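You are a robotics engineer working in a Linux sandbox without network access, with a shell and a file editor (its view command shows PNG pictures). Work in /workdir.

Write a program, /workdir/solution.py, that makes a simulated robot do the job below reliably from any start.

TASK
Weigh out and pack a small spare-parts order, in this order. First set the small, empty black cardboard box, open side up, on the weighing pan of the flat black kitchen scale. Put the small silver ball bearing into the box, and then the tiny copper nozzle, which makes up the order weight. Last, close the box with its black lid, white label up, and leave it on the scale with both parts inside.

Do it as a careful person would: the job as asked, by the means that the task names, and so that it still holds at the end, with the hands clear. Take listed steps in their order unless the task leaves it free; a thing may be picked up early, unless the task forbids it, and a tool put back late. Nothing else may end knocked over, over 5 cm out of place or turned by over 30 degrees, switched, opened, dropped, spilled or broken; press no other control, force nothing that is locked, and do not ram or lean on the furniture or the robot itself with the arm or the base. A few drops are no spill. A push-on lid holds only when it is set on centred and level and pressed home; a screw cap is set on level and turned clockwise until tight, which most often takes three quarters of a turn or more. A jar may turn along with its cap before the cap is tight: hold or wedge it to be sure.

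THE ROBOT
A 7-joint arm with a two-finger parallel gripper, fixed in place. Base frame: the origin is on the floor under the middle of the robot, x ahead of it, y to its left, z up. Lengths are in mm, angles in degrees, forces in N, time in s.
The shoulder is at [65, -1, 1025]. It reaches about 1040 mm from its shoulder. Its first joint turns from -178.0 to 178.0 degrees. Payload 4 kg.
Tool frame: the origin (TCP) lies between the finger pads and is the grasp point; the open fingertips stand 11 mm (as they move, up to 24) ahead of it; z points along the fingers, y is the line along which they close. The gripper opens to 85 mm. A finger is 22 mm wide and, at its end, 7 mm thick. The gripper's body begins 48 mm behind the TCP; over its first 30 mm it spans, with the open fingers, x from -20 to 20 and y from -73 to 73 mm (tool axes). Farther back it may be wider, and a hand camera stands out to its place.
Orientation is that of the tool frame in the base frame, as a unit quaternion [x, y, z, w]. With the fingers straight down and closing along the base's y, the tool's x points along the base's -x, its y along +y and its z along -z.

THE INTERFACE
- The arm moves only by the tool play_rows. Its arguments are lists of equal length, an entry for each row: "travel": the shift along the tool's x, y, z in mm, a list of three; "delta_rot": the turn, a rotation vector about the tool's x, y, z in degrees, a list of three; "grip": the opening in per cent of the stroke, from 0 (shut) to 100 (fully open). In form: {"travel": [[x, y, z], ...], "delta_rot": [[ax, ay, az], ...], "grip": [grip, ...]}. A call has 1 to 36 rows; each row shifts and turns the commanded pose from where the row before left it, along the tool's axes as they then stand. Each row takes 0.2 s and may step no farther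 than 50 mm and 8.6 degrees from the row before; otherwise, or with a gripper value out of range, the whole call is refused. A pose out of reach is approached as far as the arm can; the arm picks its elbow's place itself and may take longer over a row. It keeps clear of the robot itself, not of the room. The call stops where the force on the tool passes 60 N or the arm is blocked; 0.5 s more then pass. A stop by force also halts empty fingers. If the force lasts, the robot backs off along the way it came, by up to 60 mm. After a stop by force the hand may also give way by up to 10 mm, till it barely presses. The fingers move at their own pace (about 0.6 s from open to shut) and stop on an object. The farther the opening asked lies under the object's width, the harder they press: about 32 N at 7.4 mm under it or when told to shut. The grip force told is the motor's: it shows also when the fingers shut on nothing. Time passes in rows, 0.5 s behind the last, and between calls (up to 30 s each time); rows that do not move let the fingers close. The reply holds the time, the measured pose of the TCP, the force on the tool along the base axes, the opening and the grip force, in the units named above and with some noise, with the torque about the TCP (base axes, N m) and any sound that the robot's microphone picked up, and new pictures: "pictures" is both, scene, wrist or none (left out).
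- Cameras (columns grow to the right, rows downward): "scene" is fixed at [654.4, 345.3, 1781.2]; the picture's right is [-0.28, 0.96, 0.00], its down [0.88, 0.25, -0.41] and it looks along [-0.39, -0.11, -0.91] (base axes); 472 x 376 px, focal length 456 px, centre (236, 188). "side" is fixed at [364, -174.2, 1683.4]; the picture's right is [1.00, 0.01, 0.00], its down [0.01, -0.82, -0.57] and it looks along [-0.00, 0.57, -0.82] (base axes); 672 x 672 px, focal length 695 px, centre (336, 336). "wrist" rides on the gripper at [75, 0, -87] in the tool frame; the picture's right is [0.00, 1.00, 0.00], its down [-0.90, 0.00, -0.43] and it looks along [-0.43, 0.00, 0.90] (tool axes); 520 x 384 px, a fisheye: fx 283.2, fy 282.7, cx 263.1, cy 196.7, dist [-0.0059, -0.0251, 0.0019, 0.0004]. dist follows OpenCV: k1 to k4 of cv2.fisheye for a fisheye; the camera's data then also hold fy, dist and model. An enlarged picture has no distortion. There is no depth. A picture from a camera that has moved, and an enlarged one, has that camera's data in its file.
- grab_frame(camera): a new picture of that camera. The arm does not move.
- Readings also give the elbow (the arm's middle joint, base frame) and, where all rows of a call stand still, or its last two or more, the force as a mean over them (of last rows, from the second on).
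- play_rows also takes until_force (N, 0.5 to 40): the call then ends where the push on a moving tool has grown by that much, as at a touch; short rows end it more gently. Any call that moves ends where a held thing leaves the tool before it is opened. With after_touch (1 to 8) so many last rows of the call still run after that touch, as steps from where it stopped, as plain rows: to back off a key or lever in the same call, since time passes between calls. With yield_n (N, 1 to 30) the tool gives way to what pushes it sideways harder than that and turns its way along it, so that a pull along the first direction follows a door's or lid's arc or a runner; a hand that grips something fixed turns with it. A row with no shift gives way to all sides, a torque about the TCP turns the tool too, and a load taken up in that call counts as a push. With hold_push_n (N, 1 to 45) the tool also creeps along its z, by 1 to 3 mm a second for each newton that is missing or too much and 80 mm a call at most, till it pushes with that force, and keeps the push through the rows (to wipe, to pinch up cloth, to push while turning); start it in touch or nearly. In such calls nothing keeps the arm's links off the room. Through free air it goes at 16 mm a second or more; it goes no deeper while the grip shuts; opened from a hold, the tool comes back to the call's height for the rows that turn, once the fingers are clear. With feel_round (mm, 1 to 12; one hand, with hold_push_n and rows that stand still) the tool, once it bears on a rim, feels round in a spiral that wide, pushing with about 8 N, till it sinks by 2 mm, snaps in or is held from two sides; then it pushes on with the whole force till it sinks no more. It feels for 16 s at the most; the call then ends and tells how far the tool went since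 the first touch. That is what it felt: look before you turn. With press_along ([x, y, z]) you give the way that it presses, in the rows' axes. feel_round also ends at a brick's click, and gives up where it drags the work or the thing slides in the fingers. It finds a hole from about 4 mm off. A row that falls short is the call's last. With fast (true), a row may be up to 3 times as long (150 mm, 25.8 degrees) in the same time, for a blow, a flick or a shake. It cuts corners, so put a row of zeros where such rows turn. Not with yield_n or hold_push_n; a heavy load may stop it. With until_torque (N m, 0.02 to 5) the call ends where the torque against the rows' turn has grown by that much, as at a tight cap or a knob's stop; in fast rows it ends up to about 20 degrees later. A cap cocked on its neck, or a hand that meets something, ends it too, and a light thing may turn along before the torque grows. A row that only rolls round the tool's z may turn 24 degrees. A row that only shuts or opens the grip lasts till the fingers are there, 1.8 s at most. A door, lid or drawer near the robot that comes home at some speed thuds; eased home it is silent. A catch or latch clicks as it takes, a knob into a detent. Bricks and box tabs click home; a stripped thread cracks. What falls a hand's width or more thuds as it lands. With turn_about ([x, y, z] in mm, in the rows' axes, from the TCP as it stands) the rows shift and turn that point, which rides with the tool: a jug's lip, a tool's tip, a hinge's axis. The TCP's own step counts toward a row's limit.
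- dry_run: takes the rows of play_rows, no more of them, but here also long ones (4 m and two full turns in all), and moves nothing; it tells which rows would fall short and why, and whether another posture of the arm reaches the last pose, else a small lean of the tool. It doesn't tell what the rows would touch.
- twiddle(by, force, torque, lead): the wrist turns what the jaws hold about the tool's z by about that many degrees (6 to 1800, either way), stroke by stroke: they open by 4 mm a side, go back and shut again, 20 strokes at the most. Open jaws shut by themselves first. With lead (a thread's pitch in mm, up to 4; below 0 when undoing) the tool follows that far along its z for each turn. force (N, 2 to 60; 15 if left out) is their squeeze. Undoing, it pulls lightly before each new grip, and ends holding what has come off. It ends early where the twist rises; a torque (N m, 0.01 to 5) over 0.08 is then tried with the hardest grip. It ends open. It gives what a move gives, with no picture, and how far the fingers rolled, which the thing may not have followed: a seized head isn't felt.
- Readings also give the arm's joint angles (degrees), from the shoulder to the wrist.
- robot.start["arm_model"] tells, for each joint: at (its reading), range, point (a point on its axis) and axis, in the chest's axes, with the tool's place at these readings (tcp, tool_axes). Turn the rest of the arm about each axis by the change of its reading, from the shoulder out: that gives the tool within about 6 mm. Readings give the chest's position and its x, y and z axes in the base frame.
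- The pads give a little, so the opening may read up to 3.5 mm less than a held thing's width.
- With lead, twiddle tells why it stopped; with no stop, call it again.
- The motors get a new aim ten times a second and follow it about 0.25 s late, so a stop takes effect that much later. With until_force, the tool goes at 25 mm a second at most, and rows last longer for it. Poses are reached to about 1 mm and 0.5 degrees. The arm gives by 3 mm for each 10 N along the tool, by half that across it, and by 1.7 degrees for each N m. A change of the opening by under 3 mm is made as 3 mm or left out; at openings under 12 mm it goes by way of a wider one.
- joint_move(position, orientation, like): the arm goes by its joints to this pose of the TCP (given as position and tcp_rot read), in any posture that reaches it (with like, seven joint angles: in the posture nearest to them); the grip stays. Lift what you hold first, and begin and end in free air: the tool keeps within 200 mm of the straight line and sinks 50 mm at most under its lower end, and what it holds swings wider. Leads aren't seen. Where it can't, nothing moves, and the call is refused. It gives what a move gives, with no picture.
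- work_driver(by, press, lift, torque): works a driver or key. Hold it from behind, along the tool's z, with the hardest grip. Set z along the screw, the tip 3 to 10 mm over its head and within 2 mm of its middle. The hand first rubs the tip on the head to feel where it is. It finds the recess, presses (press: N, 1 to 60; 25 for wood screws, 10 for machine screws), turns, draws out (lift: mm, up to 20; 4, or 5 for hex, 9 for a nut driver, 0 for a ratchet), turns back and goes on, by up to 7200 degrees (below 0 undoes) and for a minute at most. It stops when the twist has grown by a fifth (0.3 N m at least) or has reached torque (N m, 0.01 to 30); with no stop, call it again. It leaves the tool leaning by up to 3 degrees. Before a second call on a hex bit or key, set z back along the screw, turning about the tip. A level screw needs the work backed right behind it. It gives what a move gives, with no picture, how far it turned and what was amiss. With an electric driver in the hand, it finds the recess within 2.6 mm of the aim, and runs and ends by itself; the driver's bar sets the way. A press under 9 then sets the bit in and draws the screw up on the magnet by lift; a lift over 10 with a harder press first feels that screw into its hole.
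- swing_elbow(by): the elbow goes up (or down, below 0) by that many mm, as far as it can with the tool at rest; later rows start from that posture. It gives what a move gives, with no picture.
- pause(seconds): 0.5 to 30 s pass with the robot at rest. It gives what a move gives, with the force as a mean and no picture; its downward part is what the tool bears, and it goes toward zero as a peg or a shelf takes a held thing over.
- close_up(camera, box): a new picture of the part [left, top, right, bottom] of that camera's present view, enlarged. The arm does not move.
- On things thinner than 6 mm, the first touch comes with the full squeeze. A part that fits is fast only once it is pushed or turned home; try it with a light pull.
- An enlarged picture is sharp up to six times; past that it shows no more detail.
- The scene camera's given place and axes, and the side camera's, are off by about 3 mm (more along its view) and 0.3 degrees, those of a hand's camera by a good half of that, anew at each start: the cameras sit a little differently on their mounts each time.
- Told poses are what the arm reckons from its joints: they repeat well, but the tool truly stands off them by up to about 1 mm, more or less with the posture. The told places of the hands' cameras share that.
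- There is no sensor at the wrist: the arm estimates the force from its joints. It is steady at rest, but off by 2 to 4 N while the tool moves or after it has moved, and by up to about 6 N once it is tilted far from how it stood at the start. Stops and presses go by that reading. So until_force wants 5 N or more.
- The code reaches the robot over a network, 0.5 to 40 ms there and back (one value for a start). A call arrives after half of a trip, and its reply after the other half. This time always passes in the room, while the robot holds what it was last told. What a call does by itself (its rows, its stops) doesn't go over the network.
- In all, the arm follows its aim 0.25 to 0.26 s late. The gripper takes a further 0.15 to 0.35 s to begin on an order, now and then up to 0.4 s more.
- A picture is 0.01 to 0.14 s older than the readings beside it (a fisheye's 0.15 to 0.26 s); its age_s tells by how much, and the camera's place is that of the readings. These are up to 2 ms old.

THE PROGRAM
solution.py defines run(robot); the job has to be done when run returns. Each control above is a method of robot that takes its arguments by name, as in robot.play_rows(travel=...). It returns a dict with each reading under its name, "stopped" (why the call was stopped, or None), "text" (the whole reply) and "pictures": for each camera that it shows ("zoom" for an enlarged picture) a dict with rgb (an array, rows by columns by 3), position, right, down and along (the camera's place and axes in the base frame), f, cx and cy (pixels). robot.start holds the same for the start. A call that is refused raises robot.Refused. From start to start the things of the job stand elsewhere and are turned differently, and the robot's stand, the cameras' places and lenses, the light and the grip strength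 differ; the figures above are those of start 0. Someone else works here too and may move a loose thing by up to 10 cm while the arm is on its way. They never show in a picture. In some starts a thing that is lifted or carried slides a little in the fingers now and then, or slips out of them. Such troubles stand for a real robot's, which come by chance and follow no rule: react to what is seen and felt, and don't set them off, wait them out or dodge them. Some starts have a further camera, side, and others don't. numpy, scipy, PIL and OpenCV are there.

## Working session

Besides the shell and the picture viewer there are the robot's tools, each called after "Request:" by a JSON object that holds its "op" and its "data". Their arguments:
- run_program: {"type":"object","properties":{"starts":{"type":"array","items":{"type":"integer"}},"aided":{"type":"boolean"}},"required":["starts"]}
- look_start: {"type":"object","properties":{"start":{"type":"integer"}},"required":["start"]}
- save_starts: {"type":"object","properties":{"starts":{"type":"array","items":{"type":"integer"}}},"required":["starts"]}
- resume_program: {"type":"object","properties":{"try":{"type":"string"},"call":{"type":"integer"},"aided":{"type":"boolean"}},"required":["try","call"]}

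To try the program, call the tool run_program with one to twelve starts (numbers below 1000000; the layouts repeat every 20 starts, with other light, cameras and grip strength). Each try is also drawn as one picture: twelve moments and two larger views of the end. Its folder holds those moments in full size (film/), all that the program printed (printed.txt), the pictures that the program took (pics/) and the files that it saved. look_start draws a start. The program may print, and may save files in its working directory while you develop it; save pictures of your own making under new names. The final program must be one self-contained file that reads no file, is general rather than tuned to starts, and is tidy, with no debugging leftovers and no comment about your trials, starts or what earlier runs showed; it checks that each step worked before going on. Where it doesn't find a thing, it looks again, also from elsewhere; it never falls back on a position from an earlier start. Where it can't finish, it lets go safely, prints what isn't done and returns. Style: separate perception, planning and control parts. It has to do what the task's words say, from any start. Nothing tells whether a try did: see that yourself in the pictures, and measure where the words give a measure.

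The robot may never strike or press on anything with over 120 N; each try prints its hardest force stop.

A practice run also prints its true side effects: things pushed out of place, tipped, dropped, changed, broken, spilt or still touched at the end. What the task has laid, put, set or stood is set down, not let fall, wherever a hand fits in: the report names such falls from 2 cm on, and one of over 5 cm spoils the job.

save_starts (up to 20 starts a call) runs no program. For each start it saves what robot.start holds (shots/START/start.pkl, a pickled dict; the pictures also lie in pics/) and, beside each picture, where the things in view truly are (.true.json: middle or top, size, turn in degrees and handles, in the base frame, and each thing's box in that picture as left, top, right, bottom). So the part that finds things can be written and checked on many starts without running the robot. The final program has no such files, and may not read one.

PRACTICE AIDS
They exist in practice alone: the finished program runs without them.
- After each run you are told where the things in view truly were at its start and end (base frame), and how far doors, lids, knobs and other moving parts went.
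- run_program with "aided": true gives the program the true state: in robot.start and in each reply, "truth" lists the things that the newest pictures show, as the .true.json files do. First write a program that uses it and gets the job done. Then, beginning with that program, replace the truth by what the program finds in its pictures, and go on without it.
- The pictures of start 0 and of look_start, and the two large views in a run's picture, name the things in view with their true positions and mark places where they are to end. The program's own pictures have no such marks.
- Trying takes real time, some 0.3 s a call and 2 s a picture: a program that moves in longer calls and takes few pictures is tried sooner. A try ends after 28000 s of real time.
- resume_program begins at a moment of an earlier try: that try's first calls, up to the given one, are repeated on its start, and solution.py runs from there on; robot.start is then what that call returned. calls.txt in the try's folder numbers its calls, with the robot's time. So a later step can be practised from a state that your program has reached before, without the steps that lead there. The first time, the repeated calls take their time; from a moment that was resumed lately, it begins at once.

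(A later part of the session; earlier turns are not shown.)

Request:
{"op": "run_program", "data": {"starts": [120,121,122,123,124,125,126,127,128,129,130,131], "aided": true}}

```text
start 120: the program ran to its end; ended at 157 s after 122 calls; force stops 0; side effects: none; picture: runs/017_start120/film.png
truly, at the start (base frame, mm): nozzle box middle [331.0, 342.0, 887.0], turned -33.0 degrees; kitchen scale pan top [409.0, 508.0, 898.0], turned -45.0 degrees; ball bearing middle [581.0, 101.0, 883.0], turned -64.0 degrees; copper nozzle middle [605.0, 152.0, 886.0], turned -85.0 degrees; nozzle box lid middle [536.0, 200.0, 886.0], turned 132.0 degrees; kitchen scale tare button middle [374.0, 395.0, 899.0], slid to -0.0 (shut 0.0, open 2.0)
truly, at the end (base frame, mm): nozzle box middle [407.0, 512.0, 905.0], turned 45.0 degrees; kitchen scale pan top [409.0, 508.0, 898.0], turned -45.0 degrees; ball bearing middle [407.0, 508.0, 903.0], turned 72.0 degrees; copper nozzle middle [416.0, 525.0, 906.0], turned -48.0 degrees; nozzle box lid middle [407.0, 512.0, 908.0], turned -135.0 degrees; kitchen scale middle [396.0, 495.0, 889.0], turned -45.0 degrees; kitchen scale tare button middle [374.0, 395.0, 899.0], slid to -0.0 (shut 0.0, open 2.0); frame corner screw middle [317.0, 702.0, 902.0], turned to 0.0 degrees (shut 0.0, open 1440.0); frame corner middle [354.0, 708.0, 889.0], turned -45.0 degrees; steel parts dish middle [686.0, 495.0, 901.0], turned -45.0 degrees; orange test cube middle [664.0, 644.0, 890.0], turned 5.0 degrees; white test cube middle [705.0, 621.0, 890.0], turned -20.0 degrees; blue test cube middle [724.0, 580.0, 890.0], turned -45.0 degrees; glass wash jar middle [226.0, 820.0, 925.0], turned -45.0 degrees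; filament dryer dial middle [476.0, 873.0, 923.0], turned to 0.0 degrees (shut 0.0, open 180.0); spares case latch middle [768.0, 301.0, 965.0], slid to 0.0 (shut 0.0, open 26.0)
truly, parts that move: kitchen scale tare button slides from 0 (shut) to 2 (open) mm: -0 at the start, -0 to -0 on the way, -0 at the end; spares case latch slides from 0 (shut) to 26 (open) mm: 0 at the start, 0 to 0 on the way, 0 at the end; spares case lid turns from 0 (shut) to 96 (open) degrees: -0 at the start, -0 to -0 on the way, -0 at the end; frame corner screw turns from 0 (shut) to 1440 (open) degrees: 0 at the start, 0 to 0 on the way, 0 at the end; filament dryer dial turns from 0 (shut) to 180 (open) degrees: 0 at the start, 0 to 0 on the way, 0 at the end; printer door turns from 0 (shut) to 100 (open) degrees: 57.1 at the start, 57.1 to 57.1 on the way, 57.1 at the end
Done: the box stands closed on the scale with the bearing and the nozzle in it.

start 121: the program ran to its end; ended at 150 s after 120 calls; force stops 0; side effects: none; picture: runs/017_start121/film.png
truly, at the start (base frame, mm): nozzle box middle [477.0, 169.0, 887.0], turned -19.0 degrees; kitchen scale pan top [444.0, 473.0, 898.0], turned -45.0 degrees; ball bearing middle [622.0, 144.0, 883.0], turned -8.0 degrees; copper nozzle middle [550.0, 231.0, 886.0], turned -136.0 degrees; nozzle box lid middle [369.0, 276.0, 886.0], turned 32.0 degrees; kitchen scale tare button middle [409.0, 360.0, 899.0], slid to -0.0 (shut 0.0, open 2.0); spares case latch middle [803.0, 266.0, 965.0], slid to 0.0 (shut 0.0, open 26.0); kitchen scale middle [431.0, 460.0, 889.0], turned -45.0 degrees
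truly, at the end (base frame, mm): nozzle box middle [444.0, 477.0, 905.0], turned 45.0 degrees; kitchen scale pan top [444.0, 473.0, 898.0], turned -45.0 degrees; ball bearing middle [447.0, 471.0, 903.0], turned 108.0 degrees; copper nozzle middle [453.0, 489.0, 906.0], turned -115.0 degrees; nozzle box lid middle [444.0, 477.0, 908.0], turned 45.0 degrees; kitchen scale middle [431.0, 460.0, 889.0], turned -45.0 degrees; kitchen scale tare button middle [409.0, 360.0, 899.0], slid to -0.0 (shut 0.0, open 2.0); frame corner screw middle [352.0, 666.0, 902.0], turned to 0.0 degrees (shut 0.0, open 1440.0); frame corner middle [390.0, 673.0, 889.0], turned -45.0 degrees; steel parts dish middle [721.0, 460.0, 901.0], turned -45.0 degrees; orange test cube middle [700.0, 608.0, 890.0], turned 5.0 degrees; white test cube middle [741.0, 586.0, 890.0], turned -20.0 degrees; blue test cube middle [759.0, 545.0, 890.0], turned -45.0 degrees; glass wash jar middle [261.0, 785.0, 925.0], turned -45.0 degrees; filament dryer dial middle [512.0, 837.0, 923.0], turned to 0.0 degrees (shut 0.0, open 180.0); spares case latch middle [803.0, 266.0, 965.0], slid to 0.0 (shut 0.0, open 26.0)
truly, parts that move: kitchen scale tare button slides from 0 (shut) to 2 (open) mm: -0 at the start, -0 to -0 on the way, -0 at the end; spares case latch slides from 0 (shut) to 26 (open) mm: 0 at the start, 0 to 0 on the way, 0 at the end; spares case lid turns from 0 (shut) to 96 (open) degrees: -0 at the start, -0 to -0 on the way, -0 at the end; frame corner screw turns from 0 (shut) to 1440 (open) degrees: 0 at the start, 0 to 0 on the way, 0 at the end; filament dryer dial turns from 0 (shut) to 180 (open) degrees: 0 at the start, 0 to 0 on the way, 0 at the end
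Done: the box stands closed on the scale with the bearing and the nozzle in it.

start 122: the program ran to its end; ended at 163 s after 137 calls; force stops 0; side effects: none; picture: runs/017_start122/film.png
truly, at the start (base frame, mm): nozzle box middle [543.0, 83.0, 887.0], turned -39.0 degrees; kitchen scale pan top [409.0, 437.0, 898.0], turned -45.0 degrees; ball bearing middle [605.0, 322.0, 883.0], turned 165.0 degrees; copper nozzle middle [245.0, 334.0, 886.0], turned -156.0 degrees; nozzle box lid middle [409.0, 164.0, 886.0], turned 74.0 degrees; kitchen scale tare button middle [374.0, 325.0, 899.0], slid to -0.0 (shut 0.0, open 2.0); kitchen scale middle [396.0, 424.0, 889.0], turned -45.0 degrees; frame corner screw middle [317.0, 631.0, 902.0], turned to 0.0 degrees (shut 0.0, open 1440.0)
truly, at the end (base frame, mm): nozzle box middle [406.0, 440.0, 905.0], turned 45.0 degrees; kitchen scale pan top [409.0, 437.0, 898.0], turned -45.0 degrees; ball bearing middle [407.0, 435.0, 903.0], turned -74.0 degrees; copper nozzle middle [415.0, 451.0, 906.0], turned 143.0 degrees; nozzle box lid middle [406.0, 440.0, 908.0], turned 45.0 degrees; kitchen scale middle [396.0, 424.0, 889.0], turned -45.0 degrees; kitchen scale tare button middle [374.0, 325.0, 899.0], slid to -0.0 (shut 0.0, open 2.0); frame corner screw middle [317.0, 631.0, 902.0], turned to 0.0 degrees (shut 0.0, open 1440.0); frame corner middle [354.0, 637.0, 889.0], turned -45.0 degrees; steel parts dish middle [686.0, 424.0, 901.0], turned -45.0 degrees; orange test cube middle [665.0, 573.0, 890.0], turned 5.0 degrees; white test cube middle [706.0, 550.0, 890.0], turned -20.0 degrees; blue test cube middle [724.0, 509.0, 890.0], turned -45.0 degrees; glass wash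 jar middle [226.0, 750.0, 925.0], turned -45.0 degrees; filament dryer dial middle [477.0, 802.0, 923.0], turned to 0.0 degrees (shut 0.0, open 180.0); spares case latch middle [768.0, 230.0, 965.0], slid to 0.0 (shut 0.0, open 26.0)
truly, parts that move: kitchen scale tare button slides from 0 (shut) to 2 (open) mm: -0 at the start, -0 to -0 on the way, -0 at the end; frame corner screw turns from 0 (shut) to 1440 (open) degrees: 0 at the start, 0 to 0 on the way, 0 at the end; spares case latch slides from 0 (shut) to 26 (open) mm: 0 at the start, 0 to 0 on the way, 0 at the end; spares case lid turns from 0 (shut) to 96 (open) degrees: -0 at the start, -0 to -0 on the way, -0 at the end; filament dryer dial turns from 0 (shut) to 180 (open) degrees: 0 at the start, 0 to 0 on the way, 0 at the end
Trying again: the box has moved.
Done: the box stands closed on the scale with the bearing and the nozzle in it.

start 123: the program ran to its end; ended at 208 s after 181 calls; force stops 0; side effects: none; picture: runs/017_start123/film.png
truly, at the start (base frame, mm): nozzle box middle [486.0, 372.0, 887.0], turned 155.0 degrees; kitchen scale pan top [444.0, 543.0, 898.0], turned -45.0 degrees; ball bearing middle [515.0, 310.0, 883.0], turned -47.0 degrees; copper nozzle middle [558.0, 501.0, 886.0], turned -29.0 degrees; nozzle box lid middle [616.0, 256.0, 886.0], turned 81.0 degrees; kitchen scale tare button middle [409.0, 431.0, 899.0], slid to -0.0 (shut 0.0, open 2.0); kitchen scale middle [431.0, 531.0, 889.0], turned -45.0 degrees
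truly, at the end (base frame, mm): nozzle box middle [445.0, 550.0, 905.0], turned -135.0 degrees; kitchen scale pan top [444.0, 543.0, 898.0], turned -45.0 degrees; ball bearing middle [446.0, 544.0, 903.0], turned 57.0 degrees; copper nozzle middle [442.0, 565.0, 903.0], turned -137.0 degrees; nozzle box lid middle [446.0, 551.0, 908.0], turned 45.0 degrees; kitchen scale middle [431.0, 531.0, 889.0], turned -45.0 degrees; kitchen scale tare button middle [409.0, 431.0, 899.0], slid to -0.0 (shut 0.0, open 2.0); frame corner screw middle [352.0, 737.0, 902.0], turned to 0.0 degrees (shut 0.0, open 1440.0); frame corner middle [389.0, 744.0, 889.0], turned -45.0 degrees; steel parts dish middle [721.0, 531.0, 901.0], turned -45.0 degrees; orange test cube middle [700.0, 679.0, 890.0], turned 5.0 degrees; white test cube middle [741.0, 656.0, 890.0], turned -20.0 degrees; blue test cube middle [759.0, 615.0, 890.0], turned -45.0 degrees; glass wash jar middle [261.0, 856.0, 925.0], turned -45.0 degrees; filament dryer dial middle [512.0, 908.0, 923.0], turned to 0.0 degrees (shut 0.0, open 180.0); spares case latch middle [803.0, 337.0, 965.0], slid to 0.0 (shut 0.0, open 26.0)
truly, parts that move: kitchen scale tare button slides from 0 (shut) to 2 (open) mm: -0 at the start, -0 to -0 on the way, -0 at the end; spares case latch slides from 0 (shut) to 26 (open) mm: 0 at the start, 0 to 0 on the way, 0 at the end; spares case lid turns from 0 (shut) to 96 (open) degrees: -0 at the start, -0 to -0 on the way, -0 at the end; frame corner screw turns from 0 (shut) to 1440 (open) degrees: 0 at the start, 0 to 0 on the way, 0 at the end; filament dryer dial turns from 0 (shut) to 180 (open) degrees: 0 at the start, 0 to 0 on the way, 0 at the end
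Trying again: the thing slipped out of the fingers.
Trying again: stopped in row 1: the held thing left the tool; the commanded pose is now the measured one.
Trying again: the fingers missed the nozzle.
Done: the box stands closed on the scale with the bearing and the nozzle in it.

start 124: the program ran to its end; ended at 153 s after 125 calls; force stops 0; side effects: none; picture: runs/017_start124/film.png
truly, at the start (base frame, mm): nozzle box middle [641.0, 82.0, 887.0], turned 173.0 degrees; kitchen scale pan top [444.0, 473.0, 898.0], turned -45.0 degrees; ball bearing middle [525.0, 359.0, 883.0], turned 149.0 degrees; copper nozzle middle [438.0, 284.0, 886.0], turned 18.0 degrees; nozzle box lid middle [620.0, 352.0, 886.0], turned -37.0 degrees
truly, at the end (base frame, mm): nozzle box middle [443.0, 474.0, 905.0], turned -135.0 degrees; kitchen scale pan top [444.0, 473.0, 898.0], turned -45.0 degrees; ball bearing middle [445.0, 469.0, 903.0], turned -122.0 degrees; copper nozzle middle [452.0, 486.0, 906.0], turned 45.0 degrees; nozzle box lid middle [443.0, 475.0, 908.0], turned 45.0 degrees; kitchen scale middle [431.0, 460.0, 889.0], turned -45.0 degrees; kitchen scale tare button middle [409.0, 360.0, 899.0], slid to -0.0 (shut 0.0, open 2.0); frame corner screw middle [352.0, 666.0, 902.0], turned to 0.0 degrees (shut 0.0, open 1440.0); frame corner middle [390.0, 673.0, 889.0], turned -45.0 degrees; steel parts dish middle [721.0, 460.0, 901.0], turned -45.0 degrees; orange test cube middle [700.0, 608.0, 890.0], turned 5.0 degrees; white test cube middle [741.0, 586.0, 890.0], turned -20.0 degrees; blue test cube middle [759.0, 545.0, 890.0], turned -45.0 degrees; glass wash jar middle [261.0, 785.0, 925.0], turned -45.0 degrees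; filament dryer dial middle [512.0, 837.0, 923.0], turned to 0.0 degrees (shut 0.0, open 180.0); spares case latch middle [803.0, 266.0, 965.0], slid to 0.0 (shut 0.0, open 26.0)
truly, parts that move: kitchen scale tare button slides from 0 (shut) to 2 (open) mm: -0 at the start, -0 to -0 on the way, -0 at the end; spares case latch slides from 0 (shut) to 26 (open) mm: 0 at the start, 0 to 0 on the way, 0 at the end; spares case lid turns from 0 (shut) to 96 (open) degrees: -0 at the start, -0 to -0 on the way, -0 at the end; frame corner screw turns from 0 (shut) to 1440 (open) degrees: 0 at the start, 0 to 0 on the way, 0 at the end; filament dryer dial turns from 0 (shut) to 180 (open) degrees: 0 at the start, 0 to 0 on the way, 0 at the end
Done: the box stands closed on the scale with the bearing and the nozzle in it.

start 125: the program ran to its end; ended at 165 s after 139 calls; force stops 0; side effects: none; picture: runs/017_start125/film.png
truly, at the start (base frame, mm): nozzle box middle [570.0, 445.0, 887.0], turned 61.0 degrees; kitchen scale pan top [409.0, 508.0, 898.0], turned -45.0 degrees; ball bearing middle [404.0, 312.0, 883.0], turned -51.0 degrees; copper nozzle middle [556.0, 147.0, 886.0], turned -97.0 degrees; nozzle box lid middle [477.0, 202.0, 886.0], turned 71.0 degrees; kitchen scale tare button middle [374.0, 395.0, 899.0], slid to -0.0 (shut 0.0, open 2.0); spares case latch middle [768.0, 301.0, 965.0], slid to 0.0 (shut 0.0, open 26.0)
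truly, at the end (base frame, mm): nozzle box middle [407.0, 510.0, 905.0], turned 45.0 degrees; kitchen scale pan top [409.0, 508.0, 898.0], turned -45.0 degrees; ball bearing middle [408.0, 505.0, 903.0], turned 38.0 degrees; copper nozzle middle [415.0, 521.0, 906.0], turned -75.0 degrees; nozzle box lid middle [407.0, 511.0, 908.0], turned 45.0 degrees; kitchen scale middle [396.0, 495.0, 889.0], turned -45.0 degrees; kitchen scale tare button middle [374.0, 395.0, 899.0], slid to -0.0 (shut 0.0, open 2.0); frame corner screw middle [317.0, 702.0, 902.0], turned to 0.0 degrees (shut 0.0, open 1440.0); frame corner middle [354.0, 708.0, 889.0], turned -45.0 degrees; steel parts dish middle [686.0, 495.0, 901.0], turned -45.0 degrees; orange test cube middle [664.0, 644.0, 890.0], turned 5.0 degrees; white test cube middle [705.0, 621.0, 890.0], turned -20.0 degrees; blue test cube middle [724.0, 580.0, 890.0], turned -45.0 degrees; glass wash jar middle [226.0, 820.0, 925.0], turned -45.0 degrees; filament dryer dial middle [476.0, 873.0, 923.0], turned to 0.0 degrees (shut 0.0, open 180.0); spares case latch middle [768.0, 301.0, 965.0], slid to 0.0 (shut 0.0, open 26.0)
truly, parts that move: kitchen scale tare button slides from 0 (shut) to 2 (open) mm: -0 at the start, -0 to -0 on the way, -0 at the end; spares case latch slides from 0 (shut) to 26 (open) mm: 0 at the start, 0 to 0 on the way, 0 at the end; spares case lid turns from 0 (shut) to 96 (open) degrees: -0 at the start, -0 to -0 on the way, -0 at the end; frame corner screw turns from 0 (shut) to 1440 (open) degrees: 0 at the start, 0 to 0 on the way, 0 at the end; filament dryer dial turns from 0 (shut) to 180 (open) degrees: 0 at the start, 0 to 0 on the way, 0 at the end
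Trying again: the box has moved.
Done: the box stands closed on the scale with the bearing and the nozzle in it.

start 126: the program ran to its end; ended at 162 s after 131 calls; force stops 0; side effects: none; picture: runs/017_start126/film.png
truly, at the start (base frame, mm): nozzle box middle [554.0, 210.0, 887.0], turned 22.0 degrees; kitchen scale pan top [409.0, 508.0, 898.0], turned -45.0 degrees; ball bearing middle [761.0, 121.0, 883.0], turned 15.0 degrees; copper nozzle middle [636.0, 207.0, 886.0], turned 133.0 degrees; nozzle box lid middle [433.0, 359.0, 886.0], turned 41.0 degrees; kitchen scale tare button middle [374.0, 395.0, 899.0], slid to -0.0 (shut 0.0, open 2.0); spares case latch middle [768.0, 301.0, 965.0], slid to 0.0 (shut 0.0, open 26.0); kitchen scale middle [396.0, 495.0, 889.0], turned -45.0 degrees
truly, at the end (base frame, mm): nozzle box middle [407.0, 510.0, 905.0], turned 45.0 degrees; kitchen scale pan top [409.0, 508.0, 898.0], turned -45.0 degrees; ball bearing middle [408.0, 504.0, 903.0], turned 136.0 degrees; copper nozzle middle [416.0, 521.0, 906.0], turned 166.0 degrees; nozzle box lid middle [408.0, 510.0, 908.0], turned 45.0 degrees; kitchen scale middle [396.0, 495.0, 889.0], turned -45.0 degrees; kitchen scale tare button middle [374.0, 395.0, 899.0], slid to -0.0 (shut 0.0, open 2.0); frame corner screw middle [317.0, 702.0, 902.0], turned to 0.0 degrees (shut 0.0, open 1440.0); frame corner middle [354.0, 708.0, 889.0], turned -45.0 degrees; steel parts dish middle [686.0, 495.0, 901.0], turned -45.0 degrees; orange test cube middle [664.0, 644.0, 890.0], turned 5.0 degrees; white test cube middle [705.0, 621.0, 890.0], turned -20.0 degrees; blue test cube middle [724.0, 580.0, 890.0], turned -45.0 degrees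; glass wash jar middle [226.0, 820.0, 925.0], turned -45.0 degrees; filament dryer dial middle [476.0, 873.0, 923.0], turned to 0.0 degrees (shut 0.0, open 180.0); spares case latch middle [768.0, 301.0, 965.0], slid to 0.0 (shut 0.0, open 26.0)
truly, parts that move: kitchen scale tare button slides from 0 (shut) to 2 (open) mm: -0 at the start, -0 to -0 on the way, -0 at the end; spares case latch slides from 0 (shut) to 26 (open) mm: 0 at the start, 0 to 0 on the way, 0 at the end; spares case lid turns from 0 (shut) to 96 (open) degrees: -0 at the start, -0 to -0 on the way, -0 at the end; frame corner screw turns from 0 (shut) to 1440 (open) degrees: 0 at the start, 0 to 0 on the way, 0 at the end; filament dryer dial turns from 0 (shut) to 180 (open) degrees: 0 at the start, 0 to 0 on the way, 0 at the end; printer door turns from 0 (shut) to 100 (open) degrees: 57.1 at the start, 57.1 to 57.1 on the way, 57.1 at the end
Done: the box stands closed on the scale with the bearing and the nozzle in it.

start 127: the program ran to its end; ended at 148 s after 122 calls; force stops 0; side effects: none; picture: runs/017_start127/film.png
truly, at the start (base frame, mm): nozzle box middle [610.0, 458.0, 887.0], turned 167.0 degrees; kitchen scale pan top [444.0, 543.0, 898.0], turned -45.0 degrees; ball bearing middle [684.0, 169.0, 883.0], turned -69.0 degrees; copper nozzle middle [624.0, 335.0, 886.0], turned 78.0 degrees; nozzle box lid middle [402.0, 313.0, 886.0], turned 7.0 degrees; kitchen scale tare button middle [409.0, 431.0, 899.0], slid to -0.0 (shut 0.0, open 2.0); kitchen scale middle [431.0, 531.0, 889.0], turned -45.0 degrees
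truly, at the end (base frame, mm): nozzle box middle [442.0, 548.0, 905.0], turned -135.0 degrees; kitchen scale pan top [444.0, 543.0, 898.0], turned -45.0 degrees; ball bearing middle [443.0, 543.0, 903.0], turned 53.0 degrees; copper nozzle middle [451.0, 559.0, 906.0], turned 86.0 degrees; nozzle box lid middle [443.0, 548.0, 908.0], turned 45.0 degrees; kitchen scale middle [431.0, 531.0, 889.0], turned -45.0 degrees; kitchen scale tare button middle [409.0, 431.0, 899.0], slid to -0.0 (shut 0.0, open 2.0); frame corner screw middle [352.0, 737.0, 902.0], turned to 0.0 degrees (shut 0.0, open 1440.0); frame corner middle [389.0, 744.0, 889.0], turned -45.0 degrees; steel parts dish middle [721.0, 531.0, 901.0], turned -45.0 degrees; orange test cube middle [700.0, 679.0, 890.0], turned 5.0 degrees; white test cube middle [741.0, 656.0, 890.0], turned -20.0 degrees; blue test cube middle [759.0, 615.0, 890.0], turned -45.0 degrees; glass wash jar middle [261.0, 856.0, 925.0], turned -45.0 degrees; filament dryer dial middle [512.0, 908.0, 923.0], turned to 0.0 degrees (shut 0.0, open 180.0); spares case latch middle [803.0, 337.0, 965.0], slid to 0.0 (shut 0.0, open 26.0)
truly, parts that move: kitchen scale tare button slides from 0 (shut) to 2 (open) mm: -0 at the start, -0 to -0 on the way, -0 at the end; spares case latch slides from 0 (shut) to 26 (open) mm: 0 at the start, 0 to 0 on the way, 0 at the end; spares case lid turns from 0 (shut) to 96 (open) degrees: -0 at the start, -0 to -0 on the way, -0 at the end; frame corner screw turns from 0 (shut) to 1440 (open) degrees: 0 at the start, 0 to 0 on the way, 0 at the end; filament dryer dial turns from 0 (shut) to 180 (open) degrees: 0 at the start, 0 to 0 on the way, 0 at the end
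Done: the box stands closed on the scale with the bearing and the nozzle in it.

start 128: the program ran to its end; ended at 157 s after 126 calls; force stops 0; side effects: none; picture: runs/017_start128/film.png
truly, at the start (base frame, mm): nozzle box middle [497.0, 91.0, 887.0], turned -137.0 degrees; kitchen scale pan top [373.0, 472.0, 898.0], turned -45.0 degrees; ball bearing middle [542.0, 253.0, 883.0], turned 99.0 degrees; copper nozzle middle [568.0, 160.0, 886.0], turned 166.0 degrees; nozzle box lid middle [709.0, 127.0, 886.0], turned 150.0 degrees
truly, at the end (base frame, mm): nozzle box middle [374.0, 476.0, 905.0], turned -135.0 degrees; kitchen scale pan top [373.0, 473.0, 898.0], turned -45.0 degrees; ball bearing middle [376.0, 471.0, 903.0], turned -158.0 degrees; copper nozzle middle [382.0, 489.0, 906.0], turned -162.0 degrees; nozzle box lid middle [375.0, 477.0, 908.0], turned -135.0 degrees; kitchen scale middle [360.0, 460.0, 889.0], turned -45.0 degrees; kitchen scale tare button middle [339.0, 360.0, 899.0], slid to -0.0 (shut 0.0, open 2.0); frame corner screw middle [281.0, 666.0, 902.0], turned to 0.0 degrees (shut 0.0, open 1440.0); frame corner middle [319.0, 673.0, 889.0], turned -45.0 degrees; steel parts dish middle [650.0, 460.0, 901.0], turned -45.0 degrees; orange test cube middle [629.0, 608.0, 890.0], turned 5.0 degrees; white test cube middle [670.0, 586.0, 890.0], turned -20.0 degrees; blue test cube middle [689.0, 545.0, 890.0], turned -45.0 degrees; glass wash jar middle [191.0, 785.0, 925.0], turned -45.0 degrees; filament dryer dial middle [441.0, 837.0, 923.0], turned to 0.0 degrees (shut 0.0, open 180.0); spares case latch middle [733.0, 266.0, 965.0], slid to 0.0 (shut 0.0, open 26.0)
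truly, parts that move: kitchen scale tare button slides from 0 (shut) to 2 (open) mm: -0 at the start, -0 to -0 on the way, -0 at the end; spares case latch slides from 0 (shut) to 26 (open) mm: 0 at the start, 0 to 0 on the way, 0 at the end; spares case lid turns from 0 (shut) to 96 (open) degrees: -0 at the start, -0 to -0 on the way, -0 at the end; frame corner screw turns from 0 (shut) to 1440 (open) degrees: 0 at the start, 0 to 0 on the way, 0 at the end; printer door turns from 0 (shut) to 100 (open) degrees: 57.1 at the start, 57.1 to 57.1 on the way, 57.1 at the end; filament dryer dial turns from 0 (shut) to 180 (open) degrees: 0 at the start, 0 to 0 on the way, 0 at the end
Done: the box stands closed on the scale with the bearing and the nozzle in it.

start 129: the program ran to its end; ended at 190 s after 164 calls; force stops 0; side effects: none; picture: runs/017_start129/film.png
truly, at the start (base frame, mm): nozzle box middle [579.0, 364.0, 887.0], turned -157.0 degrees; kitchen scale pan top [444.0, 473.0, 898.0], turned -45.0 degrees; ball bearing middle [702.0, 59.0, 883.0], turned -5.0 degrees; copper nozzle middle [430.0, 269.0, 886.0], turned -13.0 degrees; nozzle box lid middle [631.0, 82.0, 886.0], turned -124.0 degrees; kitchen scale tare button middle [409.0, 360.0, 899.0], slid to -0.0 (shut 0.0, open 2.0); spares case latch middle [803.0, 266.0, 965.0], slid to 0.0 (shut 0.0, open 26.0); kitchen scale middle [431.0, 460.0, 889.0], turned -45.0 degrees
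truly, at the end (base frame, mm): nozzle box middle [443.0, 474.0, 905.0], turned -134.0 degrees; kitchen scale pan top [444.0, 473.0, 898.0], turned -45.0 degrees; ball bearing middle [445.0, 468.0, 903.0], turned -161.0 degrees; copper nozzle middle [451.0, 485.0, 906.0], turned 2.0 degrees; nozzle box lid middle [443.0, 475.0, 908.0], turned -135.0 degrees; kitchen scale middle [431.0, 460.0, 889.0], turned -45.0 degrees; kitchen scale tare button middle [409.0, 360.0, 899.0], slid to -0.0 (shut 0.0, open 2.0); frame corner screw middle [352.0, 666.0, 902.0], turned to 0.0 degrees (shut 0.0, open 1440.0); frame corner middle [390.0, 673.0, 889.0], turned -45.0 degrees; steel parts dish middle [721.0, 460.0, 901.0], turned -45.0 degrees; orange test cube middle [700.0, 608.0, 890.0], turned 5.0 degrees; white test cube middle [741.0, 586.0, 890.0], turned -20.0 degrees; blue test cube middle [759.0, 545.0, 890.0], turned -45.0 degrees; glass wash jar middle [261.0, 785.0, 925.0], turned -45.0 degrees; filament dryer dial middle [512.0, 837.0, 923.0], turned to 0.0 degrees (shut 0.0, open 180.0); spares case latch middle [803.0, 266.0, 965.0], slid to 0.0 (shut 0.0, open 26.0)
truly, parts that move: kitchen scale tare button slides from 0 (shut) to 2 (open) mm: -0 at the start, -0 to -0 on the way, -0 at the end; spares case latch slides from 0 (shut) to 26 (open) mm: 0 at the start, 0 to 0 on the way, 0 at the end; spares case lid turns from 0 (shut) to 96 (open) degrees: -0 at the start, -0 to -0 on the way, -0 at the end; frame corner screw turns from 0 (shut) to 1440 (open) degrees: 0 at the start, 0 to 0 on the way, 0 at the end; filament dryer dial turns from 0 (shut) to 180 (open) degrees: 0 at the start, 0 to 0 on the way, 0 at the end; printer door turns from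 0 (shut) to 100 (open) degrees: 57.1 at the start, 57.1 to 57.1 on the way, 57.1 at the end
Trying again: the thing slipped out of the fingers.
Trying again: the thing slipped out of the fingers.
Done: the box stands closed on the scale with the bearing and the nozzle in it.

start 130: the program ran to its end; ended at 308 s after 289 calls; force stops 0; side effects: none; picture: runs/017_start130/film.png
truly, at the start (base frame, mm): nozzle box middle [424.0, 234.0, 887.0], turned 158.0 degrees; kitchen scale pan top [409.0, 508.0, 898.0], turned -45.0 degrees; ball bearing middle [574.0, 137.0, 883.0], turned 143.0 degrees; copper nozzle middle [578.0, 279.0, 886.0], turned -49.0 degrees; nozzle box lid middle [346.0, 332.0, 886.0], turned 144.0 degrees; kitchen scale tare button middle [374.0, 395.0, 899.0], slid to -0.0 (shut 0.0, open 2.0); kitchen scale middle [396.0, 495.0, 889.0], turned -45.0 degrees
truly, at the end (base frame, mm): nozzle box middle [407.0, 507.0, 905.0], turned -135.0 degrees; kitchen scale pan top [409.0, 508.0, 898.0], turned -45.0 degrees; ball bearing middle [573.0, 135.0, 883.0], turned 142.0 degrees; copper nozzle middle [578.0, 279.0, 886.0], turned -49.0 degrees; nozzle box lid middle [346.0, 332.0, 886.0], turned 144.0 degrees; spares case latch middle [768.0, 301.0, 965.0], slid to 0.0 (shut 0.0, open 26.0); spares case lid middle [840.0, 314.0, 977.0], turned to -0.0 degrees (shut 0.0, open 96.0); spares case middle [838.0, 313.0, 924.0], turned -80.0 degrees; kitchen scale tare button middle [374.0, 395.0, 899.0], slid to -0.0 (shut 0.0, open 2.0); steel parts dish middle [686.0, 495.0, 901.0], turned -45.0 degrees; kitchen scale middle [396.0, 495.0, 889.0], turned -45.0 degrees
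truly, parts that move: kitchen scale tare button slides from 0 (shut) to 2 (open) mm: -0 at the start, -0 to -0 on the way, -0 at the end; spares case latch slides from 0 (shut) to 26 (open) mm: 0 at the start, 0 to 0 on the way, 0 at the end; spares case lid turns from 0 (shut) to 96 (open) degrees: -0 at the start, -0 to -0 on the way, -0 at the end; frame corner screw turns from 0 (shut) to 1440 (open) degrees: 0 at the start, 0 to 0 on the way, 0 at the end; filament dryer dial turns from 0 (shut) to 180 (open) degrees: 0 at the start, 0 to 0 on the way, 0 at the end
Trying again: the fingers missed the bearing.
Trying again: the fingers missed the bearing.
Trying again: the fingers missed the bearing.
Trying again: the fingers missed the bearing.
Trying again: the fingers missed the bearing.
Trying again: the fingers missed the bearing.
Trying again: the fingers missed the bearing.
Trying again: the fingers missed the bearing.
Trying again: the fingers missed the bearing.
Trying again: the fingers missed the bearing.
Trying again: the fingers missed the bearing.
Trying again: the fingers missed the bearing.
Trying again: the fingers missed the bearing.
Trying again: the fingers missed the bearing.
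Not done: the bearing is not in the box, and the box is open (too many setbacks).

start 131: the program ran to its end; ended at 171 s after 145 calls; force stops 0; side effects: none; picture: runs/017_start131/film.png
truly, at the start (base frame, mm): nozzle box middle [586.0, 282.0, 887.0], turned -180.0 degrees; kitchen scale pan top [408.0, 579.0, 898.0], turned -45.0 degrees; ball bearing middle [647.0, 316.0, 883.0], turned 146.0 degrees; copper nozzle middle [239.0, 475.0, 886.0], turned -58.0 degrees; nozzle box lid middle [635.0, 211.0, 886.0], turned -151.0 degrees; kitchen scale tare button middle [374.0, 466.0, 899.0], slid to -0.0 (shut 0.0, open 2.0)
truly, at the end (base frame, mm): nozzle box middle [406.0, 586.0, 905.0], turned -135.0 degrees; kitchen scale pan top [408.0, 579.0, 898.0], turned -45.0 degrees; ball bearing middle [407.0, 580.0, 903.0], turned -107.0 degrees; copper nozzle middle [416.0, 595.0, 906.0], turned -72.0 degrees; nozzle box lid middle [406.0, 586.0, 908.0], turned -135.0 degrees; kitchen scale middle [396.0, 566.0, 889.0], turned -45.0 degrees; kitchen scale tare button middle [374.0, 466.0, 899.0], slid to -0.0 (shut 0.0, open 2.0); frame corner screw middle [316.0, 772.0, 902.0], turned to 0.0 degrees (shut 0.0, open 1440.0); frame corner middle [354.0, 779.0, 889.0], turned -45.0 degrees; steel parts dish middle [686.0, 566.0, 901.0], turned -45.0 degrees; orange test cube middle [664.0, 714.0, 890.0], turned 5.0 degrees; white test cube middle [705.0, 692.0, 890.0], turned -20.0 degrees; blue test cube middle [724.0, 651.0, 890.0], turned -45.0 degrees; glass wash jar middle [226.0, 891.0, 925.0], turned -45.0 degrees; filament dryer dial middle [476.0, 943.0, 923.0], turned to 0.0 degrees (shut 0.0, open 180.0);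 spares case latch middle [768.0, 372.0, 965.0], slid to 0.0 (shut 0.0, open 26.0)
truly, parts that move: kitchen scale tare button slides from 0 (shut) to 2 (open) mm: -0 at the start, -0 to -0 on the way, -0 at the end; spares case latch slides from 0 (shut) to 26 (open) mm: 0 at the start, 0 to 0 on the way, 0 at the end; spares case lid turns from 0 (shut) to 96 (open) degrees: -0 at the start, -0 to -0 on the way, -0 at the end; frame corner screw turns from 0 (shut) to 1440 (open) degrees: 0 at the start, 0 to 0 on the way, 0 at the end; filament dryer dial turns from 0 (shut) to 180 (open) degrees: 0 at the start, 0 to 0 on the way, 0 at the end
Trying again: the thing slipped out of the fingers.
Done: the box stands closed on the scale with the bearing and the nozzle in it.
```

```bash
cd /workdir; awk '/^locate\( bearing/{n++} n==1||n==2' runs/017_start130/log.txt | grep -v '^fit_box\|close n0\|find( box\|locate( box\|find_scale' | cut -c1-190 | head -36; grep -h "measure_bench\|calibrate\|^confirm( box" runs/017_start130/log.txt | cut -c1-200 | head -4
```

```text
locate( bearing) -> ([573.0 135.8 885.6 y-0.0 t0.1],V17) 1.7s TRUE [574.0, 137.0, 883.0] y143.0 t0 foot880.0
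plan_grip(bearing [573.0 135.8 885.6 y0.0 t0.0] arr(119, 3) 885.18 () False ()) -> grip[0.0 0.0 26.3 y15.0 t0.0]w22.0 0.1s TRUE [574.0, 137.0, 883.0] y143.0 t0 foot880.0
   #46 play_ n5 [573.9 136.0 954.0 y15.1 t0.4] w34.4/0.0 F[0.6, -0.4, 0.3] j3=-16.2 j4=76.0 t59.2  
confirm( bearing V19 [573.0 135.8 885.6 y0.0 t0.0]) -> [575.0 136.2 885.0 y-0.0 t0.2] 0.0s TRUE [574.0, 137.0, 883.0] y143.0 t0 foot880.0
   #48 play_ n3 [575.4 135.9 931.7 y15.1 t0.4] w34.4/0.0 F[0.2, 0.8, 1.9] j3=-15.9 j4=77.9 t60.4  
   #49 play_ n5 [575.6 136.3 911.5 y15.1 t0.4] w34.4/0.0 F[1.8, -0.5, 0.8] j3=-15.5 j4=79.7 t61.9  
confirm( bearing V20 [575.0 136.2 885.0 y0.0 t0.0]) -> [574.9 136.7 884.9 y0.0 t0.2] 0.0s TRUE [574.0, 137.0, 883.0] y143.0 t0 foot880.0
   #51 play_ n2 [575.7 136.3 911.7 y15.1 t0.4] w34.4/0.0 F[1.8, -0.5, 0.9] j3=-15.5 j4=79.7 t62.8  
   #52 play_ n2 [575.1 137.3 911.5 y15.1 t0.1] w34.4/0.1 F[1.3, -1.6, 0.3] j3=-15.6 j4=79.2 t63.7  
   #53 play_ n2 [575.0 136.2 910.5 y15.1 t0.1] w34.4/0.1 F[0.7, -0.8, 1.1] j3=-15.6 j4=79.4 t64.6  
   #54 play_ n1 [575.3 136.4 911.2 y15.1 t0.1] w14.4/0.0 F[0.7, -0.1, 2.5] j3=-15.6 j4=79.3 t65.9  
   #55 play_ n1 [575.0 136.3 910.7 y15.1 t0.1] w33.7/0.0 F[0.3, -0.4, 0.5] j3=-15.6 j4=79.4 t67.0  
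pick( bearing) RAISED Setback the fingers missed the bearing TRUE [575.0, 136.0, 883.0] y143.0 t0 foot880.0
   #56 play_ n4 [574.7 135.9 952.8 y15.1 t0.1] w33.7/0.1 F[-0.9, 0.1, -1.0] j3=-15.9 j4=75.5 t68.3  
let_go() -> None 0.0s
   #57 play_ n11 [389.2 480.1 1034.3 y55.5 t25.6] w84.7/0.0 F[-0.8, -1.0, 0.8] j3=-27.8 j4=87.4 t71.2  
contents( V23) -> {} 0.0s
next_step() -> <lambda> 1.1s
   #61 play_ n11 [543.9 127.4 1034.0 y14.6 t25.5] w84.7/0.0 F[-0.5, 0.5, 0.1] j3=-13.6 j4=102.3 t75.0  
find( bearing V24 [573.  135.8 885.6] 16 True) -> 0.95[574.0 135.8 884.9 y0.0 t0.0] 0.0s TRUE [575.0, 136.0, 883.0] y143.0 t0 foot880.0
find( bearing V25 [574.  135.8 884.9] 12) -> 1.00[573.7 135.8 885.9 y0.0 t0.1] 0.0s TRUE [575.0, 136.0, 883.0] y143.0 t0 foot880.0
locate( bearing) -> ([573.7 135.8 885.9 y0.0 t0.1],V24) 0.1s TRUE [575.0, 136.0, 883.0] y143.0 t0 foot880.0
plan_grip(bearing [573.7 135.8 885.9 y0.0 t0.0] arr(145, 3) 884.89 () False ([573.0 135.8 912.0 y15.0 t0.0])) -> grip[0.0 0.0 26.3 y45.0 t0.0]w22.0 0.1s TRUE [575.0, 136.0, 883.0] y143.0 t0 
   #64 play_ n8 [573.5 135.5 953.4 y45.0 t0.1] w34.4/0.0 F[-0.7, -0.5, -0.1] j3=-19.9 j4=75.7 t77.4  
confirm( bearing V26 [573.7 135.8 885.9 y0.0 t0.0]) -> [575.8 135.7 885.6 y0.0 t0.1] 0.0s TRUE [575.0, 136.0, 883.0] y143.0 t0 foot880.0
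   #66 play_ n3 [575.3 135.2 931.1 y44.9 t0.1] w34.4/0.0 F[0.1, 0.2, -0.1] j3=-19.6 j4=77.6 t78.6  
   #67 play_ n2 [576.1 135.2 932.2 y44.9 t0.1] w34.4/0.1 F[0.0, -0.1, -1.0] j3=-19.6 j4=77.3 t79.5  
   #68 play_ n5 [576.3 135.8 912.2 y45.0 t0.1] w34.4/0.1 F[0.1, -0.2, 0.7] j3=-19.2 j4=79.2 t81.0  
confirm( bearing V27 [575.8 135.7 885.6 y0.0 t0.0]) -> [575.8 136.0 885.3 y0.0 t0.2] 0.0s TRUE [575.0, 136.0, 883.0] y143.0 t0 foot880.0
   #70 play_ n2 [575.9 136.9 912.5 y45.0 t0.1] w34.4/0.1 F[0.1, -0.6, 0.5] j3=-19.2 j4=79.1 t81.9  
   #71 play_ n2 [575.9 135.4 910.8 y44.9 t0.1] w34.4/0.0 F[-0.5, 0.8, 0.9] j3=-19.2 j4=79.3 t82.8  
   #72 play_ n2 [575.6 136.0 911.5 y45.0 t0.5] w34.4/0.0 F[0.1, -0.1, -0.1] j3=-19.4 j4=79.0 t83.7  
   #73 play_ n1 [575.6 136.0 911.6 y45.0 t0.5] w14.4/0.1 F[0.1, -0.1, -0.1] j3=-19.4 j4=79.0 t84.8  
   #74 play_ n1 [575.6 136.0 911.6 y45.0 t0.5] w34.4/0.2 F[0.1, -0.1, -0.2] j3=-19.4 j4=79.0 t86.2  
pick( bearing) RAISED Setback the fingers missed the bearing TRUE [575.0, 136.0, 883.0] y143.0 t0 foot880.0
   #75 play_ n4 [576.3 135.4 954.1 y45.0 t0.5] w34.4/0.0 F[-0.9, 0.5, -2.0] j3=-19.8 j4=74.8 t87.5  
calibrate_mount(({position[ 455.1   67.7 1289.9],right[ 0.2 -1.  -0. ],down[-1.  -0.2 -0. ],along[ 0.  0. -1.],f400.50,cx260.10,cy365.80,age_s0.21,rgbarr(520, 520, 3)},{position[ 613.3   96.  1290. ],
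measure_bench((V1,V2,V3)) -> (884.27,0.45,0.19) 3.0s
confirm( box V11 [423.4 231.6 885.7 y157.7 t0.0]) -> [424.7 232.1 885.1 y157.8 t0.0] 0.1s TRUE [424.0, 234.0, 887.0] y158.0 t0 foot880.0
confirm( box V12 [424.7 232.1 885.1 y157.8 t0.0]) -> [423.7 232.7 885.2 y157.6 t0.0] 0.1s TRUE [424.0, 234.0, 887.0] y158.0 t0 foot880.0
```

```bash
cd /workdir; awk '/^locate\( nozzle/{n++} n>=1' runs/017_start123/log.txt | grep -v '^fit_box\|close n0\|find( box\|locate( box\|find_scale\|^next\|^contents\|^let_go' | cut -c1-200 | sed -n '12,62p'
```

```text
pick( nozzle) -> None 0.8s TRUE [559.0, 501.0, 886.0] y-33.0 t2 foot880.0
plan_drop(nozzle grip[-5.6 0.0 28.8 y0.0 t6.0]w8.0 [445.1 546.5 897.6 y45.1 t0.0] ([445.8 540.8 899.6 y45.1 t0.0])) -> [451.6 555.2 932.7 y45.1 t0.0] 0.0s TRUE [559.0, 501.0, 886.0] y-33.0 t2 foot880.
   #79 play_ n4 [558.3 495.6 949.7 y84.7 t6.0] w7.0/34.0 F[0.6, -2.3, 1.6] j3=-23.4 j4=25.8 t91.5  
plan_detour([558.6 501.  921.6] [399.2 500.4 921.6]  arr(551, 551)) -> [510.7 500.8 921.6] 0.0s
   #80 play_ n3 [510.6 494.6 950.4 y84.7 t6.1] w3.3/1.6 F[3.6, -1.4, 0.6] j3=-24.1 j4=43.3 t92.5 stopped in row 3: the held thing left the tool; th 
bring_to_box( plan) RAISED Setback the thing slipped out of the fingers TRUE [445.0, 546.0, 905.0] y-135.0 t0 foot898.0
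   #81 play_ n1 [510.7 494.6 950.4 y84.7 t6.1] w14.1/0.1 F[2.8, -1.1, -0.2] j3=-24.1 j4=43.2 t93.7  
   #82 play_ n4 [511.0 494.4 992.4 y84.6 t6.1] w14.1/0.0 F[1.6, -1.0, -0.8] j3=-24.0 j4=36.0 t95.0  
   #83 play_ n8 [427.8 521.7 1028.8 y54.6 t25.5] w85.1/0.1 F[1.3, -1.5, -0.7] j3=-18.3 j4=76.5 t97.1  
   #87 play_ n3 [491.4 474.4 1028.8 y47.6 t25.4] w85.1/0.0 F[1.2, 0.0, -2.2] j3=-16.4 j4=75.7 t99.2  
find( nozzle V34 [511.1 497.2 925.5] 16 True) -> None 0.0s TRUE [573.0, 500.0, 883.0] y-107.0 t86 foot880.0
find( nozzle V34 [511.1 497.2 925.5] 120 True) -> 1.00[572.9 499.8 879.8 y161.0 t0.0] 0.0s TRUE [573.0, 500.0, 883.0] y-107.0 t86 foot880.0
   #89 play_ n3 [551.7 478.3 1028.2 y44.3 t25.5] w85.1/0.1 F[3.3, -2.4, -2.6] j3=-14.8 j4=65.0 t100.4  
find( nozzle V35 [572.9 499.8 879.8] 16 True) -> 0.98[573.8 500.6 879.8 y156.8 t0.0] 0.0s TRUE [573.0, 500.0, 883.0] y-107.0 t86 foot880.0
find( nozzle V36 [573.8 500.6 879.8] 12) -> 1.00[573.5 500.5 879.8 y163.1 t0.0] 0.0s TRUE [573.0, 500.0, 883.0] y-107.0 t86 foot880.0
locate( nozzle) -> ([573.5 500.5 879.8 y163.1 t0.0],V35) 0.1s TRUE [573.0, 500.0, 883.0] y-107.0 t86 foot880.0
is_lying(V37 (879.78,0.35,0.14) [573.5 500.5 879.8 y163.1 t0.0]) -> True 0.0s
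plan_grip(nozzle [573.5 500.5 879.8 y163.1 t0.0] arr(1778, 3) 879.78 () True ()) -> grip[6.2 -0.0 27.2 y180.0 t12.0]w8.0 0.2s TRUE [573.0, 500.0, 883.0] y-107.0 t86 foot880.0
   #93 play_ n12 [567.2 502.1 948.8 y-17.0 t12.2] w20.4/0.2 F[0.6, 0.2, -0.7] j3=3.9 j4=22.3 t103.7  
confirm( nozzle V38 [573.5 500.5 879.8 y163.1 t0.0]) -> [573.1 500.1 879.8 y163.1 t0.0] 0.0s TRUE [573.0, 500.0, 883.0] y-107.0 t86 foot880.0
   #95 play_ n3 [567.3 502.0 927.0 y-17.0 t12.2] w20.4/0.0 F[1.0, -0.8, -0.7] j3=3.9 j4=27.3 t104.8  
   #96 play_ n5 [567.4 502.0 906.9 y-17.0 t12.2] w20.4/0.1 F[-0.2, -2.7, 0.2] j3=3.9 j4=30.8 t106.3  
confirm( nozzle V39 [573.1 500.1 879.8 y163.1 t0.0]) -> [573.5 500.0 879.8 y163.1 t0.0] 0.0s TRUE [573.0, 500.0, 883.0] y-107.0 t86 foot880.0
   #98 play_ n2 [567.5 502.0 906.8 y-17.0 t12.2] w20.4/0.1 F[-0.4, -3.2, -0.2] j3=3.9 j4=30.8 t107.3  
   #99 play_ n1 [567.8 502.5 910.5 y-17.2 t12.1] w0.0/7.8 F[2.1, -1.3, 2.0] j3=3.8 j4=31.1 t110.0 stopped in row 1: the held thing left the tool; th 
pick( nozzle) RAISED Setback stopped in row 1: the held thing left the tool; the commanded pose is now the measured one TRUE [574.0, 501.0, 884.0] y-104.0 t85 foot879.0
   #100 play_ n4 [567.2 502.4 952.2 y-17.1 t12.2] w1.9/0.1 F[1.7, -0.4, -1.5] j3=4.0 j4=23.0 t111.5  
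   #101 play_ n14 [427.1 520.9 1028.7 y54.9 t25.6] w85.1/0.0 F[0.5, 0.0, -1.4] j3=-17.2 j4=76.9 t114.8  
   #105 play_ n5 [552.0 479.3 1028.4 y44.6 t25.5] w85.1/0.0 F[-0.6, -1.2, -1.7] j3=-13.8 j4=64.9 t117.2  
find( nozzle V43 [573.5 500.5 879.8] 16 True) -> 0.98[575.4 501.5 879.8 y162.1 t0.0] 0.0s TRUE [574.0, 501.0, 883.0] y-104.0 t86 foot880.0
find( nozzle V44 [575.4 501.5 879.8] 12) -> 1.00[575.2 501.5 879.8 y165.1 t0.0] 0.0s TRUE [574.0, 501.0, 883.0] y-104.0 t86 foot880.0
locate( nozzle) -> ([575.2 501.5 879.8 y165.1 t0.0],V43) 0.1s TRUE [574.0, 501.0, 883.0] y-104.0 t86 foot880.0
is_lying(V45 (879.78,0.35,0.14) [575.2 501.5 879.8 y165.1 t0.0]) -> True 0.0s
plan_grip(nozzle [575.2 501.5 879.8 y165.1 t0.0] arr(1710, 3) 879.78 () True ([567.6 502.3 907.0 y-16.9 t12.0])) -> grip[12.1 -0.0 27.2 y180.0 t12.0]w8.0 0.2s TRUE [574.0, 501.0, 883.0] y-104.0 t86 fo
   #109 play_ n12 [563.1 505.1 947.9 y-14.9 t12.0] w20.4/0.1 F[0.7, -0.1, -0.6] j3=4.4 j4=24.7 t120.6  
confirm( nozzle V46 [575.2 501.5 879.8 y165.1 t0.0]) -> [574.5 501.3 879.8 y165.1 t0.0] 0.0s TRUE [574.0, 501.0, 883.0] y-104.0 t86 foot880.0
   #111 play_ n3 [562.0 504.6 926.2 y-14.8 t12.1] w20.4/0.0 F[1.6, -0.2, -0.6] j3=4.4 j4=29.9 t121.7  
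   #112 play_ n2 [563.9 503.7 927.5 y-14.8 t12.0] w20.4/0.1 F[0.6, 0.7, 0.1] j3=4.4 j4=29.2 t122.7  
   #113 play_ n2 [563.1 505.5 927.5 y-14.8 t12.0] w20.4/0.1 F[1.4, 1.1, 0.0] j3=4.5 j4=27.5 t123.6  
   #114 play_ n5 [562.7 505.0 906.9 y-14.7 t12.0] w20.4/0.1 F[1.0, -0.2, 1.4] j3=4.5 j4=31.2 t125.1  
confirm( nozzle V47 [574.5 501.3 879.8 y165.1 t0.0]) -> [574.3 501.7 879.8 y165.1 t0.0] 0.0s TRUE [574.0, 501.0, 883.0] y-104.0 t86 foot880.0
   #116 play_ n2 [562.7 505.0 907.0 y-14.7 t12.0] w20.4/0.0 F[0.4, 0.4, 1.5] j3=4.5 j4=31.3 t126.0  
   #117 play_ n1 [562.8 505.2 908.9 y-14.8 t12.2] w0.0/27.4 F[0.1, -1.2, 3.5] j3=4.5 j4=31.7 t127.7  
   #118 play_ n1 [562.5 504.8 906.1 y-14.8 t11.7] w20.0/0.0 F[2.0, -0.4, 0.7] j3=4.3 j4=31.7 t128.8  
pick( nozzle) RAISED Setback the fingers missed the nozzle TRUE [575.0, 502.0, 883.0] y-104.0 t86 foot880.0
   #119 play_ n4 [562.6 505.4 948.8 y-14.8 t11.7] w20.0/0.0 F[0.1, -0.6, 0.5] j3=4.4 j4=23.5 t130.1  
   #120 play_ n13 [427.5 523.0 1029.5 y54.6 t25.4] w85.1/0.1 F[-0.6, -2.2, -0.1] j3=-15.6 j4=76.0 t133.2  
   #124 play_ n5 [553.0 480.8 1028.6 y44.4 t25.1] w85.1/0.2 F[1.3, -1.0, -0.8] j3=-12.5 j4=63.7 t136.0  
find( nozzle V51 [575.2 501.5 879.8] 16 True) -> 0.98[574.6 502.3 879.8 y161.9 t0.0] 0.0s TRUE [575.0, 502.0, 883.0] y-104.0 t86 foot880.0
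find( nozzle V52 [574.6 502.3 879.8] 12) -> 1.00[574.5 502.2 879.8 y165.6 t0.0] 0.0s TRUE [575.0, 502.0, 883.0] y-104.0 t86 foot880.0
locate( nozzle) -> ([574.5 502.2 879.8 y165.6 t0.0],V51) 0.0s TRUE [575.0, 502.0, 883.0] y-104.0 t86 foot880.0
```

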